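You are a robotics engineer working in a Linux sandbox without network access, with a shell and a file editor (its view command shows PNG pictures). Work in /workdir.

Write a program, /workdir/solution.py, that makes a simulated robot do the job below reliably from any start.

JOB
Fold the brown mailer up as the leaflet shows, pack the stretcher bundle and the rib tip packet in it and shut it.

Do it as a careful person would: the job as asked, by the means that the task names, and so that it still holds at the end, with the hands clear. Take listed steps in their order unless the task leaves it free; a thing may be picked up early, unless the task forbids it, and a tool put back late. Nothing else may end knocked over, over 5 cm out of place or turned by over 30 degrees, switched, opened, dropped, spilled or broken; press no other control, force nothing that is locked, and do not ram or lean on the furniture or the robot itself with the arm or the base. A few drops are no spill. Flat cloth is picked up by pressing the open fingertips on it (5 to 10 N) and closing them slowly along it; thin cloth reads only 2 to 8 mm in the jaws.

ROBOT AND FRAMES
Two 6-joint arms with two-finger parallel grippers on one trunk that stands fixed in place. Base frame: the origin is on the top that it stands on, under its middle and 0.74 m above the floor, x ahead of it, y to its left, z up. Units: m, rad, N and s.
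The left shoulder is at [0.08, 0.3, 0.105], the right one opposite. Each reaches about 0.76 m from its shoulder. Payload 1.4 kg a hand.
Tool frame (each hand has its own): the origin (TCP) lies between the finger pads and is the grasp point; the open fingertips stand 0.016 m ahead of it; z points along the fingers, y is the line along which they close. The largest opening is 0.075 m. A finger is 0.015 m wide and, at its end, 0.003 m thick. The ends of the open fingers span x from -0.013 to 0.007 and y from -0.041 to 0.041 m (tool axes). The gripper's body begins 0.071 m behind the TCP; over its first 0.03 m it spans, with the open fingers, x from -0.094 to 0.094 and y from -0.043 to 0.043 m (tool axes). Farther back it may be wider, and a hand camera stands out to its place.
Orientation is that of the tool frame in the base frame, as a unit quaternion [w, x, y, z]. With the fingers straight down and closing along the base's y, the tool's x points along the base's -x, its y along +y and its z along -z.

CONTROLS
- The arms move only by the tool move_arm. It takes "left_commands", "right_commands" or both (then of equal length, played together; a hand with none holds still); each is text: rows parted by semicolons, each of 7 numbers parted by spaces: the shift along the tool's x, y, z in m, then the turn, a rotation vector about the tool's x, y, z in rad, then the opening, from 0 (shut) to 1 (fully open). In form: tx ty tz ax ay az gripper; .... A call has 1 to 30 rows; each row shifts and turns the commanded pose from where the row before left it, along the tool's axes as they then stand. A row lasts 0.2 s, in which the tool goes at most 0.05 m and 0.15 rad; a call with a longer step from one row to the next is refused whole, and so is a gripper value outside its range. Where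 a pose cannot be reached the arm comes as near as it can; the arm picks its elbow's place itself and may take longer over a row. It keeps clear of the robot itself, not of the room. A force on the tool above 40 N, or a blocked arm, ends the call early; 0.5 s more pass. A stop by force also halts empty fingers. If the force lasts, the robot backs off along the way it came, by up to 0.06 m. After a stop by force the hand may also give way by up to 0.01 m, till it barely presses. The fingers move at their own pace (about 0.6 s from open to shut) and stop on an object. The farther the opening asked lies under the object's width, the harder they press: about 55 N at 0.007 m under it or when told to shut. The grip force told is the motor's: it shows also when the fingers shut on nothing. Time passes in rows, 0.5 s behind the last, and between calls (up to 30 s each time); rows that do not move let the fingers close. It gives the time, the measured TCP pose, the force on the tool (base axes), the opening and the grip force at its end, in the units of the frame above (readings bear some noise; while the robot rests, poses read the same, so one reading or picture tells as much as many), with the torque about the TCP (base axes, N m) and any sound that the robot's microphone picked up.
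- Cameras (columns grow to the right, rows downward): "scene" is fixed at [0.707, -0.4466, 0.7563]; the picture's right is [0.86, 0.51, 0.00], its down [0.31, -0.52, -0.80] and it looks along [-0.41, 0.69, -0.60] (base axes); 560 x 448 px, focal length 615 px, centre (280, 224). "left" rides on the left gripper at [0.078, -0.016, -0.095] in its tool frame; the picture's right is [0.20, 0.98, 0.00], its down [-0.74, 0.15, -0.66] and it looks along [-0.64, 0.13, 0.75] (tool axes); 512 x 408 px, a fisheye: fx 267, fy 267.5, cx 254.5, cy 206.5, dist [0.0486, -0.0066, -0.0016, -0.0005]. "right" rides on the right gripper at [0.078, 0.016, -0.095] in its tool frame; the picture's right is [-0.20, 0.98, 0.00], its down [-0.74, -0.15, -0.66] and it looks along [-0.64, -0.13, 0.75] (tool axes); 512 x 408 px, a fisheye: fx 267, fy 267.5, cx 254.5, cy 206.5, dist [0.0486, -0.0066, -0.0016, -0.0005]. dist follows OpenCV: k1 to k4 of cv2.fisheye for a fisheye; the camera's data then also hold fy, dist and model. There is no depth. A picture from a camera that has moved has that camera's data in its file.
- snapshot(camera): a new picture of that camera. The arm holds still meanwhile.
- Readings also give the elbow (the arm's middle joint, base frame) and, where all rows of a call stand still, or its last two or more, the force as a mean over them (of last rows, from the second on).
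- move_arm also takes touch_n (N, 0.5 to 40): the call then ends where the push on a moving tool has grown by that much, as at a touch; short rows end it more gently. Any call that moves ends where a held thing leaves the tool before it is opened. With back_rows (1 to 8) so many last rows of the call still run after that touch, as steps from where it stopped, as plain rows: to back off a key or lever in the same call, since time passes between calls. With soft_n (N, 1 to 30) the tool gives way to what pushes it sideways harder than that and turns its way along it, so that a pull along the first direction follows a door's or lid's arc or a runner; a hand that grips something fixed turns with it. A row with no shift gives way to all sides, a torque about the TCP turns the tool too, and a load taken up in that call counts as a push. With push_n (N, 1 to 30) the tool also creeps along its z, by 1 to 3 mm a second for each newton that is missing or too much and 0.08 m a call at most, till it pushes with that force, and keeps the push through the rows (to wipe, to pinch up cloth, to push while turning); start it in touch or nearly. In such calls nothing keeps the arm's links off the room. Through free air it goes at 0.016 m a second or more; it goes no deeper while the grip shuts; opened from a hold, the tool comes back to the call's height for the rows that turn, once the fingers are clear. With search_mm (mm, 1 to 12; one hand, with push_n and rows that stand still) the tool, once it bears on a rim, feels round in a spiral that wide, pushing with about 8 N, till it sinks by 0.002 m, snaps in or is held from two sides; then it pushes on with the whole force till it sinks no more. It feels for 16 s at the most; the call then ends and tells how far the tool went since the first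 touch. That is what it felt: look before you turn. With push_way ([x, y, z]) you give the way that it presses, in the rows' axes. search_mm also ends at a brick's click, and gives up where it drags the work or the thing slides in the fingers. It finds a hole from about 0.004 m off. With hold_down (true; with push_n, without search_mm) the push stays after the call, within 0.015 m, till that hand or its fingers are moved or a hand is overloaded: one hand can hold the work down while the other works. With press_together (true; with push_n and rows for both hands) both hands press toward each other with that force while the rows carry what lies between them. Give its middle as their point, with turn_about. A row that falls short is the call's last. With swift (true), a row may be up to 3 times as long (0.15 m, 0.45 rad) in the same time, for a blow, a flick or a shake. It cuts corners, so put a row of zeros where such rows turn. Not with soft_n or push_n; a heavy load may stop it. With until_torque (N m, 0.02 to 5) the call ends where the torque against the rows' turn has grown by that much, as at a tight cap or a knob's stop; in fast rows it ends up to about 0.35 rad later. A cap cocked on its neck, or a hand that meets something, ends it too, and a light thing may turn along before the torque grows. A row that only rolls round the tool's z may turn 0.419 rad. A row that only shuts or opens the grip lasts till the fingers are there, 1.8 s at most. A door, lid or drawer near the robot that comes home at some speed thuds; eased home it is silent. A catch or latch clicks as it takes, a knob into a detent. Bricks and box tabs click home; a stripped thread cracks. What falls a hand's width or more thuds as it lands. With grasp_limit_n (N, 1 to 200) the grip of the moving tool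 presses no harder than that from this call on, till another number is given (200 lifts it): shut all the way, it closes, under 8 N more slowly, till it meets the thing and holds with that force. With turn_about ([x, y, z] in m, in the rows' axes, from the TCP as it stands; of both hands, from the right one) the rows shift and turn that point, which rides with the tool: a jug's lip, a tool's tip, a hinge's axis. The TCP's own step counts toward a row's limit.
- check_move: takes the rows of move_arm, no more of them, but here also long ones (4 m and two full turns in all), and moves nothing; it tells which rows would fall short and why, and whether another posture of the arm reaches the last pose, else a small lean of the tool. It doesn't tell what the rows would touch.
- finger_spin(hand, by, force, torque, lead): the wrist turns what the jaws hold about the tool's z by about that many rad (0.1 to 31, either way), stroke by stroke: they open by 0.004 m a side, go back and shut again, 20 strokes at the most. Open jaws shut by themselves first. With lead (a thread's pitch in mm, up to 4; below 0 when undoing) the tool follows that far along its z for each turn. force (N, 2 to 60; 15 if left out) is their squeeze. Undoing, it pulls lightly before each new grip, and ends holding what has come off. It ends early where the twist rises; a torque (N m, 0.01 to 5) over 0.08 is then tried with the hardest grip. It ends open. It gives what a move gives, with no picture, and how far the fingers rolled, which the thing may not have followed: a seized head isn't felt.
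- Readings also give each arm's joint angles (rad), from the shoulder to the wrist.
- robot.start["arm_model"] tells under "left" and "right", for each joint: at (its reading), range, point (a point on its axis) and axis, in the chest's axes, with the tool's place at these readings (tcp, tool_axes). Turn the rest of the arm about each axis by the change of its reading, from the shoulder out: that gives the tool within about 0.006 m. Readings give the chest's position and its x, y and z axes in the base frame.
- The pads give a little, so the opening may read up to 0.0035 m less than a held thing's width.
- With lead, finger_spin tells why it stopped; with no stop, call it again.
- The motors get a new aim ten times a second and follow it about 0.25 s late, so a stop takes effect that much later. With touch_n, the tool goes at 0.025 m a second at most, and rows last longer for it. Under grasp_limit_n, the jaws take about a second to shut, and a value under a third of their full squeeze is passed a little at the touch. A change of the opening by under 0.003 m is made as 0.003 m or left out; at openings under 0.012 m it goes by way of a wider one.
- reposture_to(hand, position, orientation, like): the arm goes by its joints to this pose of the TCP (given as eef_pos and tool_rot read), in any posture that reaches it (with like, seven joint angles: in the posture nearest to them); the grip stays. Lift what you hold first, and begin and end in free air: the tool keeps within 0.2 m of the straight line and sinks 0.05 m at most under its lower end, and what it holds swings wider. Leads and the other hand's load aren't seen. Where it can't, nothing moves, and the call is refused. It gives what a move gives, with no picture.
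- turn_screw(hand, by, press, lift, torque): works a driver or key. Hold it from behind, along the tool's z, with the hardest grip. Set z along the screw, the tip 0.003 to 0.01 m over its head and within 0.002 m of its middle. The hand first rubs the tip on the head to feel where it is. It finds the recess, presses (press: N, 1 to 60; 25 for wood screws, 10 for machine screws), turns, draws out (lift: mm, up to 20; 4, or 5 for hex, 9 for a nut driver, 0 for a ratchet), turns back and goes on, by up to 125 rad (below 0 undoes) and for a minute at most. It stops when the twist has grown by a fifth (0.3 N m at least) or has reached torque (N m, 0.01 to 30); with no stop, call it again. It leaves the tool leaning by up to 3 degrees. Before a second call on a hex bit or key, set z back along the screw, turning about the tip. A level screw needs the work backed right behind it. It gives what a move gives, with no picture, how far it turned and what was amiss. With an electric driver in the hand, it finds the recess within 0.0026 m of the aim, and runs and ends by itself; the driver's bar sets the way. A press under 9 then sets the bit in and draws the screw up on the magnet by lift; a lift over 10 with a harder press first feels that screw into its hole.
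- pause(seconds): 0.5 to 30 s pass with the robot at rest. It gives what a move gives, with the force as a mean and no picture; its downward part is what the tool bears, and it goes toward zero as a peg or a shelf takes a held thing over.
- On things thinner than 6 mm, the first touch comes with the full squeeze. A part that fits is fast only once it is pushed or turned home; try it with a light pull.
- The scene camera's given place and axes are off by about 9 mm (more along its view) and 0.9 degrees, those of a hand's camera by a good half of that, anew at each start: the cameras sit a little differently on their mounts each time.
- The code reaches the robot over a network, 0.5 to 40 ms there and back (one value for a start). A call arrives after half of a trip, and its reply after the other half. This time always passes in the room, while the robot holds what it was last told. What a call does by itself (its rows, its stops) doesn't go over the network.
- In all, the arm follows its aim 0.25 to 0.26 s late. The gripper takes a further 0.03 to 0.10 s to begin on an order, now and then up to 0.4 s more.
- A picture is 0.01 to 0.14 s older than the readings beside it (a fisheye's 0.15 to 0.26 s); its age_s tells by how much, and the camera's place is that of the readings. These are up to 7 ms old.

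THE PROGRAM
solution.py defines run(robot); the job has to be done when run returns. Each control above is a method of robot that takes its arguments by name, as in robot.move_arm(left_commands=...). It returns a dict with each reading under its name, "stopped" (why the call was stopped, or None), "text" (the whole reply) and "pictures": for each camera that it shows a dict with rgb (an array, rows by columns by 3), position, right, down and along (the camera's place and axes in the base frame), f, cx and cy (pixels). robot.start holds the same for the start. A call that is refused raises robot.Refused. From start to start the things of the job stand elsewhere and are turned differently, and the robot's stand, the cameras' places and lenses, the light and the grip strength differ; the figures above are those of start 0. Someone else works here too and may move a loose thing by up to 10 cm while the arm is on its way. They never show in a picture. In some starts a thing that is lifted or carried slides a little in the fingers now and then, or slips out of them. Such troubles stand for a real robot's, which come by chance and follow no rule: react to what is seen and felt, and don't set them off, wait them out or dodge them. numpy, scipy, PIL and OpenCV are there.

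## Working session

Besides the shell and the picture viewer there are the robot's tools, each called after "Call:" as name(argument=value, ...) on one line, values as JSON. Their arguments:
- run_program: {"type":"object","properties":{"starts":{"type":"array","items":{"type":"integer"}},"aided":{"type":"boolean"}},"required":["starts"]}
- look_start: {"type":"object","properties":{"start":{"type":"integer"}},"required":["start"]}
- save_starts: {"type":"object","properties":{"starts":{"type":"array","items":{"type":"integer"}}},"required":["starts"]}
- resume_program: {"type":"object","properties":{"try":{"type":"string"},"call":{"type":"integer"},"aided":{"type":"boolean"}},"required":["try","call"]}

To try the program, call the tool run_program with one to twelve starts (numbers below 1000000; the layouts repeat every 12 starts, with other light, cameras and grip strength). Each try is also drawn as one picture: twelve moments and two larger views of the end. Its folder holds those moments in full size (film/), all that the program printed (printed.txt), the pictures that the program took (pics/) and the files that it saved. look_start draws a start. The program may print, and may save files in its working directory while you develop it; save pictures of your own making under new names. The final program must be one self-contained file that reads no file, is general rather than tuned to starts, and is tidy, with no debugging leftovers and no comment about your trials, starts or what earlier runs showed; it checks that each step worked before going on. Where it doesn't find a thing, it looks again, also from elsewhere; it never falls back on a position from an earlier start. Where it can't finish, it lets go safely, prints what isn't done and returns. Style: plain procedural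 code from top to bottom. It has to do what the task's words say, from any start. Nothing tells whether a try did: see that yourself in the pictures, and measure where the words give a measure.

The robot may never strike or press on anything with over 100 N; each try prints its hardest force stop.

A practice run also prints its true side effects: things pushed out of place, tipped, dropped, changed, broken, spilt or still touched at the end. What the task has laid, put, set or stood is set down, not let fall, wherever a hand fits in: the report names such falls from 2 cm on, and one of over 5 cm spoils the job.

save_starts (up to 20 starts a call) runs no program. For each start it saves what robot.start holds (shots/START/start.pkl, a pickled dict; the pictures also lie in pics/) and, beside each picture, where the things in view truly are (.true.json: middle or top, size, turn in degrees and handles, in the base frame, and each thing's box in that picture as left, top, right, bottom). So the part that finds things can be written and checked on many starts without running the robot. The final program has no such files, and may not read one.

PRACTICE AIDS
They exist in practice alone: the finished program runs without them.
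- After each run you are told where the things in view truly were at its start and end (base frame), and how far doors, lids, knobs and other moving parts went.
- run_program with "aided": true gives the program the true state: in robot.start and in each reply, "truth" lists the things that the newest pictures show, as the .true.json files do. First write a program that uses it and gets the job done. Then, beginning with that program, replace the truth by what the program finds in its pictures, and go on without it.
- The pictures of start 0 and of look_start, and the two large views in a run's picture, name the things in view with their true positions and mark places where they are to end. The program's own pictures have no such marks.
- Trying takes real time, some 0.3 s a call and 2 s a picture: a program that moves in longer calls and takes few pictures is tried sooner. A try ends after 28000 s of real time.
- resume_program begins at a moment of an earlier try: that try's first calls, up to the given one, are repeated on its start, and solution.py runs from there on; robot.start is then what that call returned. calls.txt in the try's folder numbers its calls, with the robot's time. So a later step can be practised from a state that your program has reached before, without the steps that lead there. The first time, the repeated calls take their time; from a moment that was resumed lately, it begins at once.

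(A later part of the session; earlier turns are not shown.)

```bash
cd /workdir; ls; wc -l src/* dev/*.py | tail -80
```

```text
__pycache__
dev
pics
runs
shots
solution.py
src
start0
    11 dev/mont.py
    16 dev/r2.py
    22 dev/r3.py
    16 dev/r4.py
    22 dev/r5.py
    31 dev/r6.py
    15 dev/r7.py
    16 dev/r8.py
    24 dev/rect.py
     9 dev/release.py
    12 dev/replay.py
    35 dev/s1.py
    20 dev/s2.py
    40 dev/s3.py
    13 dev/s4.py
     4 dev/sub.py
     9 dev/t1.py
    18 dev/t2.py
    15 dev/t3.py
    31 dev/t4.py
    17 dev/t5.py
    14 dev/t6.py
    21 dev/t7.py
    11 dev/tab.py
     9 dev/tr.py
    10 dev/u1.py
    19 dev/u10.py
    11 dev/u11.py
     3 dev/u12.py
    23 dev/u13.py
     9 dev/u14.py
    11 dev/u15.py
    10 dev/u16.py
     9 dev/u2.py
     8 dev/u3.py
    14 dev/u4.py
    15 dev/u5.py
    15 dev/u6.py
    12 dev/u7.py
     7 dev/u8.py
    22 dev/u9.py
     7 dev/v1.py
    14 dev/v10.py
    10 dev/v2.py
     8 dev/v3.py
    18 dev/v4.py
     9 dev/v5.py
     7 dev/v6.py
     8 dev/v7.py
    13 dev/v8.py
    19 dev/v9.py
   117 dev/vis0.py
    54 dev/vis1.py
    26 dev/w1.py
    27 dev/w10.py
     4 dev/w11.py
    13 dev/w12.py
     7 dev/w2.py
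    22 dev/w3.py
    18 dev/w4.py
    53 dev/w5.py
     8 dev/w6.py
    14 dev/w7.py
    19 dev/w8.py
    31 dev/w9.py
     4 dev/x0.py
     4 dev/x1.py
    26 dev/x2.py
     9 dev/x3.py
    25 dev/y1.py
    20 dev/y2.py
    16 dev/y3.py
    10 dev/z1.py
    30 dev/z2.py
    15 dev/z3.py
    21 dev/z4.py
    29 dev/z5.py
    30 dev/z6.py
    19 dev/z7.py
  4248 total
```

```bash
cd /workdir; cat src/10_arm.py src/20_box.py
```

```text
"""Fold the mailer, pack the two goods in it and shut it."""
import itertools
import re
from collections import namedtuple
from types import SimpleNamespace

import cv2
import numpy as np
from scipy.optimize import least_squares
from scipy.spatial.distance import cdist
from scipy.spatial.transform import Rotation

rad, deg = np.radians, np.degrees
SIDE = {'left': 1, 'right': -1}
OTHER = {'left': 'right', 'right': 'left'}
X, Y, Z = np.eye(3)
ZERO = np.zeros(3)
G = SimpleNamespace()       # what the program knows about the robot and the room


class Failed(Exception):
    """A step did not work."""


# ---------------------------------------------------------------- geometry

def V(*values):
    return np.array(values, float)


def unit(v):
    return v / (np.linalg.norm(v, axis=-1, keepdims=True) + 1e-12)


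def sind(a):
    return np.sin(rad(a))


def cosd(a):
    return np.cos(rad(a))


def Rx(a):
    c, s = np.cos(a), np.sin(a)
    return np.array([[1, 0, 0], [0, c, -s], [0, s, c]])


def Ry(a):
    c, s = np.cos(a), np.sin(a)
    return np.array([[c, 0, s], [0, 1, 0], [-s, 0, c]])


def Rz(a):
    c, s = np.cos(a), np.sin(a)
    return np.array([[c, -s, 0], [s, c, 0], [0, 0, 1]])


def heading_of(R):
    return deg(np.arctan2(R[1, 0], R[0, 0]))


def turn_of(R):
    return Rotation.from_matrix(R).as_rotvec()


def turned(v):
    return Rotation.from_rotvec(v).as_matrix()


def frame(z, y):
    """Tool axes with the fingers along z, closing as nearly along y as they can."""
    z = unit(z)
    y = unit(y - z * (y @ z))
    return np.column_stack([np.cross(y, z), y, z])


def downward(heading, lean=0, toward=None):
    """Fingers down, the camera's side facing away from `heading`; the tips lean `toward` a heading (degrees)."""
    toward = heading if toward is None else toward
    return turned(rad(lean) * V(sind(toward), -cosd(toward), 0)) @ Rz(rad(heading)) @ Ry(np.pi)


# ---------------------------------------------------------------- the arms

JOINT_LOW = V(-2.583, -1.536, 0.48, -1.536, 0.035, -2.059)
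JOINT_HIGH = V(3.019, 2.059, 3.054, 1.536, 3.107, 2.059)
STIFFNESS = V(80, 80, 80, 10, 11, 10)       # N m / rad
UPPER_ARM, FOREARM, WRIST, HAND = 0.264, V(-0.06, 0, 0.245), 0.074, V(0.044, 0, 0.1663)
TIP = V(0.002, 0, 0.015)                    # the shut fingers' end, in the tool frame


def foot(h):
    return V(0.06, 0.3 * SIDE[h], 0.105)


def links(h, q):
    """Each joint's point and axis, and the tool's pose."""
    s = SIDE[h]
    R1 = Rz(-s * q[0])
    R2 = R1 @ Ry(q[1])
    R3 = R2 @ Ry(q[2])
    R4 = R3 @ Ry(q[3])
    R5 = R4 @ Rx(-s * (q[4] - np.pi / 2))
    R6 = R5 @ Rz(-s * q[5])
    p2 = foot(h) + 0.02 * R1[:, 0]
    p3 = p2 + UPPER_ARM * R2[:, 2]
    p4 = p3 + R3 @ FOREARM
    p5 = p4 + WRIST * R4[:, 2]
    axes = [-s * Z, R2[:, 1], R2[:, 1], R2[:, 1], -s * R4[:, 0], -s * R6[:, 2]]
    return np.array([foot(h), p2, p3, p4, p5, p5]), np.array(axes), p5 + R6 @ HAND, R6


def fk(h, q):
    return links(h, q)[2:]


def ik(h, p, R):
    """The joint angles for a tool pose."""
    s = SIDE[h]
    d = p - R @ HAND - foot(h)
    yaw = np.arctan2(d[1], d[0])
    M = Rz(-yaw) @ R
    pitch = np.arctan2(M[0, 2], M[2, 2]) % (2 * np.pi)
    M = Ry(-pitch) @ M
    side = np.arctan2(-M[1, 2], M[2, 2])
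    M = Rx(-side) @ M
    r, z = np.hypot(d[0], d[1]) - 0.02 - WRIST * np.sin(pitch), d[2] - WRIST * np.cos(pitch)
    fore = np.linalg.norm(FOREARM)
    stretch = (r * r + z * z - UPPER_ARM ** 2 - fore ** 2) / (2 * UPPER_ARM * fore)
    bend = np.arccos(np.clip(stretch, -1, 1))
    q2 = np.arctan2(r, z) - np.arctan2(fore * np.sin(bend), UPPER_ARM + fore * np.cos(bend))
    q3 = bend + np.arctan2(-FOREARM[0], FOREARM[2])
    return V(-s * yaw, q2, q3, pitch - q2 - q3, np.pi / 2 - s * side, -s * np.arctan2(M[1, 0], M[0, 0]))


def balls(h, q):
    """The arm as a set of balls: middle and radius."""
    points, axes, p, R = links(h, q)
    elbow, wrist = points[2], points[3]
    found = [[*(elbow + (wrist - elbow) * t), 0.05] for t in (0, 0.25, 0.5, 0.75)]
    found += [[*wrist, 0.042], [*(points[4] + 0.068 * SIDE[h] * axes[4]), 0.043]]
    for x, z, radius in ((-44, -170, 40), (-44, -125, 36), (-70, -85, 46), (-20, -85, 46), (84, -105, 22),
                         (35, -110, 15), (-25, -45, 32), (-3, -5, 18)):
        found.append([*(p + R @ V(x, 0, z) / 1000), radius / 1000])
    return np.array(found)


def margins(h, q):
    """How much room an arm has, in m: to its joints' limits, the trunk and both arms' feet."""
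    body = balls(h, q)[4:]
    posts = np.array([(0, 0, 0.045), (*foot(h)[:2], 0.095), (*foot(OTHER[h])[:2], 0.05)])
    gaps = np.linalg.norm(body[:, None, :2] - posts[:, :2], axis=-1) - body[:, 3:] - posts[:, 2]
    gaps[0, 1] = 1          # the wrist can't get at its own foot
    return np.r_[(q - JOINT_LOW) / 4, (JOINT_HIGH - q) / 4, gaps.min(0)]


def room(h, aim):
    return margins(h, orders(h, aim)).min()


def apart(left, right):
    """The gap between the two arms at their aims."""
    a, b = (balls(h, ik(h, aim.p, aim.R)) for h, aim in zip(SIDE, (left, right)))
    return (np.linalg.norm(a[:, None, :3] - b[:, :3], axis=-1) - a[:, 3:] - b[:, 3]).min()


def read_pose(h):
    w, x, y, z = G.reply[h + '_tool_rot']
    return np.array(G.reply[h + '_eef_pos']), Rotation.from_quat([x, y, z, w]).as_matrix()


def read_joints(h):
    return ik(h, *read_pose(h))


def tool(h):
    """Where the tool truly is: the joints' readings are off by G.offset."""
    return fk(h, read_joints(h) + G.offset[h])


def width(h):
    return G.reply[h + '_width']


# A true tool pose, the opening (None: as it is), and the force and torque that the tool is to exert there.
Aim = namedtuple('Aim', 'p R grip force torque', defaults=(None, ZERO, ZERO))


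def orders(h, aim):
    """The joint readings to ask for, such that the soft arm stands at the aim under its load."""
    q = ik(h, aim.p, aim.R)
    points, axes, _, _ = links(h, q)
    load = (axes * (np.cross(aim.p - points, aim.force) + aim.torque)).sum(1)
    return q + load / STIFFNESS - G.offset[h]


def command_for(h, aim):
    """The pose to ask for, given way a little where the arm has no room for the aim."""
    q = orders(h, aim)
    p, R = fk(h, q)

    def errors(q):
        point, axes = fk(h, q)
        return np.r_[point - p, 0.1 * turn_of(axes @ R.T), 10 * np.minimum(0, margins(h, q) - 0.008)]

    return (p, R) if margins(h, q).min() > 0.008 else fk(h, least_squares(errors, q, max_nfev=30).x)


def set_offset(h, offset):
    """Take other joint offsets for an arm that stands in free air."""
    G.offset[h] = offset
    G.aim[h] = Aim(*fk(h, ik(h, *G.command[h]) + offset))


def between(a, b, t):
    def mix(u, v):
        return u + (v - u) * t
    return Aim(mix(a.p, b.p), a.R @ turned(t * turn_of(a.R.T @ b.R)), b.grip,
               mix(a.force, b.force), mix(a.torque, b.torque))


def rows_needed(a, b, step):
    """How many rows take pose a to pose b, at `step` m or 3 * `step` rad a row."""
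    far = max(np.linalg.norm(b[0] - a[0]), np.linalg.norm(turn_of(a[1].T @ b[1])) / 3)
    return max(1, int(np.ceil(far / step)))


def play(tracks, **options):
    """Send each hand's list of aims as rows."""
    plan = []
    now = dict(G.command)
    for number, aims in enumerate(zip(*tracks.values())):
        poses = {h: command_for(h, aim) for h, aim in zip(tracks, aims)}
        n = max(rows_needed(now[h], poses[h], 0.047) for h in tracks)
        plan += [(number, {h: between(Aim(*now[h]), Aim(*poses[h], aim.grip), (i + 1) / n) for h, aim in zip(tracks, aims)})
                 for i in range(n)]
        now.update(poses)
    while plan:
        part, plan, rows = plan[:30], plan[30:], {h: [] for h in tracks}
        for _, row in part:
            for h, aim in row.items():
                p, R = G.command[h]
                G.command[h] = aim.p, aim.R
                G.grip[h] = G.grip[h] if aim.grip is None else aim.grip
                values = [*R.T @ (aim.p - p), *turn_of(R.T @ aim.R), G.grip[h]]
                rows[h].append(' '.join('%.6f' % v for v in values))
        G.reply = G.robot.move_arm(**{h + '_commands': ';'.join(rows[h]) for h in rows}, **options)
        G.heard += str(G.reply.get('heard', ''))
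        stop = G.reply['stopped'] or ''
        trouble = stop or next((str(v) for k, v in G.reply.items() if 'reach' in k), None)
        if trouble:
            found, short = re.search(r'row (\d+)', trouble), re.search(r'short by ([\d.]+) m and ([\d.]+) rad', trouble)
            number, row = part[min(int(found[1]), len(part)) - 1 if found else -1]
            # A stop takes the arms' pressure off: their commands are then their readings.
            slack = [h for h in SIDE if h in tracks or stop and np.linalg.norm(G.reply[h + '_contact_force']) < 2]
            G.command.update({h: read_pose(h) for h in slack})
            if short and float(short[1]) < 0.001:
                G.command.update({h: (row[h].p, G.command[h][1]) for h in tracks})
            push = max(np.linalg.norm(aims[number].force) for aims in tracks.values())
            if short and float(short[1]) < 0.025 and float(short[2]) < 0.2 or stop and push > (3 if 'blocked' in stop else 15):
                number += 1         # near enough, or pressing as it should
            elif 'left the tool' not in stop:
                G.aim.update({h: Aim(*tool(h)) for h in slack})
                raise Failed('a move ended early: %s' % trouble)
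            count = min(len(aims[number:]) for aims in tracks.values())
            play({h: tracks[h][number:] if h in tracks else [G.aim[h]] * max(1, count)
                  for h in slack if count or h not in tracks}, **options)
            break
    for h in tracks:
        G.aim[h] = tracks[h][-1]._replace(grip=None)


def move(step=0.04, options={}, **ways):
    """Take one hand or both along straight lines through their aims (equally many for both)."""
    tracks = {h: [] for h in ways}
    last = dict(G.aim)
    for aims in zip(*ways.values()):
        n = max(rows_needed(last[h], aim, step) for h, aim in zip(ways, aims))
        for h, aim in zip(ways, aims):
            tracks[h] += [between(last[h], aim, (i + 1) / n) for i in range(n)]
            last[h] = aim
    play(tracks, **options)


def go(h, *aims, step=0.04, **options):
    move(step, options, **{h: aims})


def follow(h, aims, enough=None, limit=7.0):
    """Go through aims on the mailer, pushing harder where this soft arm, or the one that holds it, gives way.

    Ends as soon as the tool's pose is `enough`, and tells whether it came so far."""
    held, extra = tool(OTHER[h])[0], ZERO
    for aim in aims:
        go(h, aim._replace(force=aim.force + extra), step=0.01)
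        st('follow %s' % extra.round(1), h)
        p, R = tool(h)
        p = p - (tool(OTHER[h])[0] - held)
        if enough and enough(p, R):
            return True
        points, axes, _, _ = links(h, ik(h, aim.p, aim.R))
        levers = np.cross(axes, aim.p - points)
        extra = extra + 0.8 * np.linalg.solve(levers.T / STIFFNESS @ levers, aim.p - p)
        extra *= limit / max(limit, np.linalg.norm(extra))
    return False


FINGER_BALLS = np.array([(1, 1, 11, 6), (-3, 2, 0, 10), (-10, 4, -17, 16), (-8, 9, -40, 16), (-36, 9, -42, 18),
                         (-8, 11, -62, 16), (-42, 11, -62, 16), (-76, 11, -60, 19)]) / 1000
BODY_BALLS = np.array([(x, y, -86, 23) for x in (-76, -43, -10) for y in (-24, 24)] + [(84, 16, -105, 21), (84, -16, -105, 21),
                      (55, 0, -108, 16), (25, 0, -112, 14), (-44, 0, -125, 34), (-44, 0, -165, 36)]) / 1000


def fine_balls(h, q, opening, load=0.0):
    """The arm as smaller balls; what it holds stands out by `load` on either side."""
    fingers = FINGER_BALLS + opening * V(0, 0.0375, 0, 0)
    held = np.linspace((-load, 0, 0.01, 0.025), (load, 0, 0.01, 0.025), 7 * (load > 0))
    hand, (p, R) = np.vstack([fingers, fingers * [1, -1, 1, 1], BODY_BALLS, held]), fk(h, q)
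    return np.vstack([balls(h, q)[:6], np.column_stack([p + hand[:, :3] @ R.T, hand[:, 3]])])


def clearance(h, q, opening, obstacles, load=0.0):
    """How far an arm is from the table and from some balls."""
    arm = fine_balls(h, q, opening, load)
    gaps = cdist(arm[:, :3], obstacles[:, :3]) - arm[:, 3:] - obstacles[:, 3]
    return min(gaps.min(), (arm[:, 2] - arm[:, 3] + (arm[:, 0] - arm[:, 3] > G.edge)).min())


def route(h, aim, load):
    """Joint angles on a way to an aim that stays clear of the mailer, the goods and the other arm."""
    start, end, other = (ik(g, a.p, a.R) for g, a in ((h, G.aim[h]), (h, aim), (OTHER[h], G.aim[OTHER[h]])))
    obstacles = np.vstack([things_in_the_way(), balls(OTHER[h], other)])
    opening = G.grip[h] if aim.grip is None else aim.grip

    def free(q):
        return V(clearance(h, q, opening, obstacles, load), room(h, Aim(*fk(h, q))))

    ends, random, best = (free(start), free(end)), np.random.default_rng(0), (-9, None)
    for spread in np.linspace(0, 0.6, 600):
        shares, noise = np.sort(random.uniform(0.1, 0.9, (2, 1)), 0), random.normal(size=6) + random.normal(size=(2, 6)) / 2
        corners = [start, *(start + (end - start) * shares + spread * noise * V(0.5, 0.7, 0.7, 1, 0.6, 0.6)), end]
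        way = [q for a, b in zip(corners, corners[1:]) for q in np.linspace(a, b, 2 + int(np.abs(b - a).max() / 0.05))[1:]]
        worst = 9
        for k in random.permutation(len(way)):
            needed = np.minimum(*(gap + 0.05 * np.abs(way[k] - q).max() for gap, q in zip(ends, (start, end))))
            worst = min(worst, (free(way[k]) - np.minimum(needed, 0.025)).min())
            if worst < best[0]:
                break
        best = max(best, (worst, way), key=lambda found: found[0])
        if best[0] > -0.003:
            break
    if best[0] < -0.011: print('   tight route', h, round(1000 * best[0]), (1000 * np.array(ends)).round().tolist())  # dbg
    return best[1][::-2][::-1]


def swing(h, aim, load=0.0):
    """Go through free air by the joints, which avoids their limits on the way."""
    set_offset(h, G.calibrated[h])
    play({h: [Aim(*fk(h, q), aim.grip) for q in route(h, aim, load)]})


def set_grip(h, opening, **options):
    play({h: [G.aim[h]._replace(grip=opening)]}, **options)


def shifted(aim, by):
    return aim._replace(p=aim.p + by)


def backed(aim, distance):
    """The aim drawn back along its fingers."""
    return shifted(aim, -distance * aim.R[:, 2])


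def anchor(h, aim):
    """Go to an aim in free air in a way that also tells exactly what the arm's command is."""
    p, R = command_for(h, aim)
    x, y, z, w = Rotation.from_matrix(R).as_quat().tolist()
    G.reply = G.robot.reposture_to(hand=h, position=p.tolist(), orientation=[w, x, y, z])
    G.command[h], G.aim[h] = (p, R), aim._replace(grip=None)


def for_hand(h, p, R):
    """Poses are written for the right hand; the left one takes their mirror image."""
    M = np.diag([1.0, -SIDE[h], 1.0])
    return M @ p, M @ R @ M


def out_of_the_way(h, angle):
    """The aim of an arm swung out to its own side by an angle."""
    return Aim(*for_hand(h, V(0.06 + 0.285 * cosd(angle), -0.3 - 0.285 * sind(angle), 0.13), downward(5 - angle)))


def parked(h):
    return out_of_the_way(h, G.parking[h])




def park(h):
    swing(h, parked(h))
    if np.linalg.norm(G.command[h][0] - read_pose(h)[0]) > 0.007:
        anchor(h, parked(h))
# ---------------------------------------------------------------- the mailer's shape
# Its frame: the origin under the middle of the bottom, x toward the front wall, z up. Sizes in mm.

CARD = 0.003
Panel = namedtuple('Panel', 'parent point axis outline')


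def cut_panels():
    ear = [(55.5, 97.3), (114, 97.3), (114, 100), (111.5, 126), (96, 145.3), (59, 145.3), (55.5, 141)]
    notch = [(116.5 - 11 * cosd(a), 11 * sind(a)) for a in range(-90, 91, 30)]
    tuck = [(-222, 86.5), (-262, 86.5), (-271, 84), (-277.5, 77.5), (-280, 68.5)]
    inner = [(50, 170.7), (50, 231), (36, 231), (36, 234), (18, 234), (18, 231)]
    wing = [(-218, 89.4), (-120, 89.4), (-123, 108), (-132, 125), (-146, 138), (-164, 145), (-198, 145)]

    def oblong(x0, x1, y0, y1):
        return [(x0, y0), (x1, y0), (x1, y1), (x0, y1)]

    def mirrored(outline, x, y):
        return [(x * a, y * b) for a, b in outline[::x * y]]

    cuts = {'bottom': (None, (0, 0), Z, oblong(-54, 54, -100.7, 100.7)),
            'front': ('bottom', (54, 0), -Y, [(54, 97.3), (54, -97.3), (116.5, -97.3)] + notch + [(116.5, 97.3)]),
            'back': ('bottom', (-54, 0), Y, oblong(-117, -54, -97.3, 97.3)),
            'lid': ('back', (-117, 0), Y, oblong(-222, -117, -89.4, 89.4)),
            'tuck': ('lid', (-222, 0), Y, tuck + mirrored(tuck, 1, -1))}
    for h, s in SIDE.items():
        for name, parent, y, outline in (('front ear', 'front', 97.3, ear),
                                         ('back ear', 'back', 97.3, mirrored(ear, -1, 1)),
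                                         ('outer', 'bottom', 100.7, oblong(-54, 54, 100.7, 163.7)),
                                         ('top', h + ' outer', 163.7, oblong(-50, 50, 163.7, 170.7)),
                                         ('inner', h + ' top', 170.7, inner + mirrored(inner, -1, 1)),
                                         ('wing', 'lid', 89.4, wing)):
            cuts[h + ' ' + name] = (parent, (0, s * y), s * X, mirrored(outline, 1, s))
    return {name: Panel(parent, V(*point, 500 * CARD) / 1000, axis, np.array(outline) / 1000)
            for name, (parent, point, axis, outline) in cuts.items()}


PANELS = cut_panels()


def panel_poses(box, folds):
    """Each panel's turn and shift out of the flat blank's frame, for a box pose and fold angles in degrees."""
    poses = {}
    for name, panel in PANELS.items():
        p, R = poses.get(panel.parent, box)
        fold = turned(panel.axis * rad(folds.get(name, 0)))
        poses[name] = p + R @ (panel.point - fold @ panel.point), R @ fold
    return poses


def inside(outline, points):
    a, b = outline[:, None], np.roll(outline, -1, 0)[:, None]
    x, y = points[:, 0], points[:, 1]
    cross = a[..., 0] + (y - a[..., 1]) * (b[..., 0] - a[..., 0]) / (b[..., 1] - a[..., 1] + 1e-12)
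    return (((a[..., 1] > y) != (b[..., 1] > y)) & (x < cross)).sum(0) % 2 == 1


def rim_points(step=0.004):
    """Points along every panel's rim: the panel's number, the place and the way outward."""
    found = []
    for k, panel in enumerate(PANELS.values()):
        for a, b in zip(panel.outline, np.roll(panel.outline, -1, 0)):
            n, (u, v) = max(1, int(np.linalg.norm(b - a) / step)), unit(b - a)
            found += [(k, [*(a + (b - a) * (i + 0.5) / n), CARD / 2], [v, -u, 0]) for i in range(n)]
    return [np.array(column) for column in zip(*found)]


RIM_PANEL, RIM_POINT, RIM_OUT = rim_points()


def first_hit(poses, eye, rays):
    """The number of the panel that each ray meets first (-1: none), and how far away."""
    nearest, which = np.full(len(rays), 9.0), np.full(len(rays), -1)
    for k, (name, (p, R)) in enumerate(poses.items()):
        o, d = (eye - p) @ R, rays @ R
        s = (CARD / 2 - o[2]) / np.where(np.abs(d[:, 2]) < 1e-9, 1e-9, d[:, 2])
        hit = (s > 0) & (s < nearest) & inside(PANELS[name].outline, o[:2] + s[:, None] * d[:, :2])
        nearest[hit], which[hit] = s[hit], k
    return which, nearest


RIM_CUT = first_hit(panel_poses((ZERO, np.eye(3)), {}), Z, unit(RIM_POINT + 0.001 * RIM_OUT - Z))[0] < 0


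def things_in_the_way():
    """Balls that cover the mailer, the board and the goods that still lie on it."""
    found = [G.board]
    if G.box:
        for name, (p, R) in panel_poses(G.box, G.folds).items():
            outline = PANELS[name].outline
            x, y = (np.linspace(a + 0.003, b - 0.003, 2 + int((b - a) / 0.015)) for a, b in zip(outline.min(0), outline.max(0)))
            grid = np.stack(np.meshgrid(x, y, CARD / 2), -1).reshape(-1, 3)
            grid = grid[inside(outline, grid)]
            found.append(np.column_stack([p + grid @ R.T, np.full(len(grid), 0.005)]))
    for name, pose in G.goods.items():
        if pose:
            (c, B), size = pose, GOODS[name].size
            found.append([(*(c + t * size[0] * B[:, 0]), 0.6 * size[1]) for t in np.linspace(-0.45, 0.45, 7)])
    return np.vstack(found)


def placed(h, x, y, heading):
    """A pose of the mailer on the table, written for work with the right hand."""
    return for_hand(h, V(x, y, 0), Rz(rad(heading)))


def on_box(h, point, R, grip=None, force=ZERO, torque=ZERO, tip=ZERO, box=None):
    """The aim that puts the tool's point `tip` at a point (mm) of the mailer's frame, written for the right hand."""
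    p, B = G.box if box is None else box
    M = np.diag([1.0, -SIDE[h], 1.0])
    point, R = for_hand(h, np.asarray(point, float) / 1000 - R @ tip, R)
    return Aim(p + B @ point, B @ R, grip, B @ M @ force, -SIDE[h] * B @ M @ torque)
```

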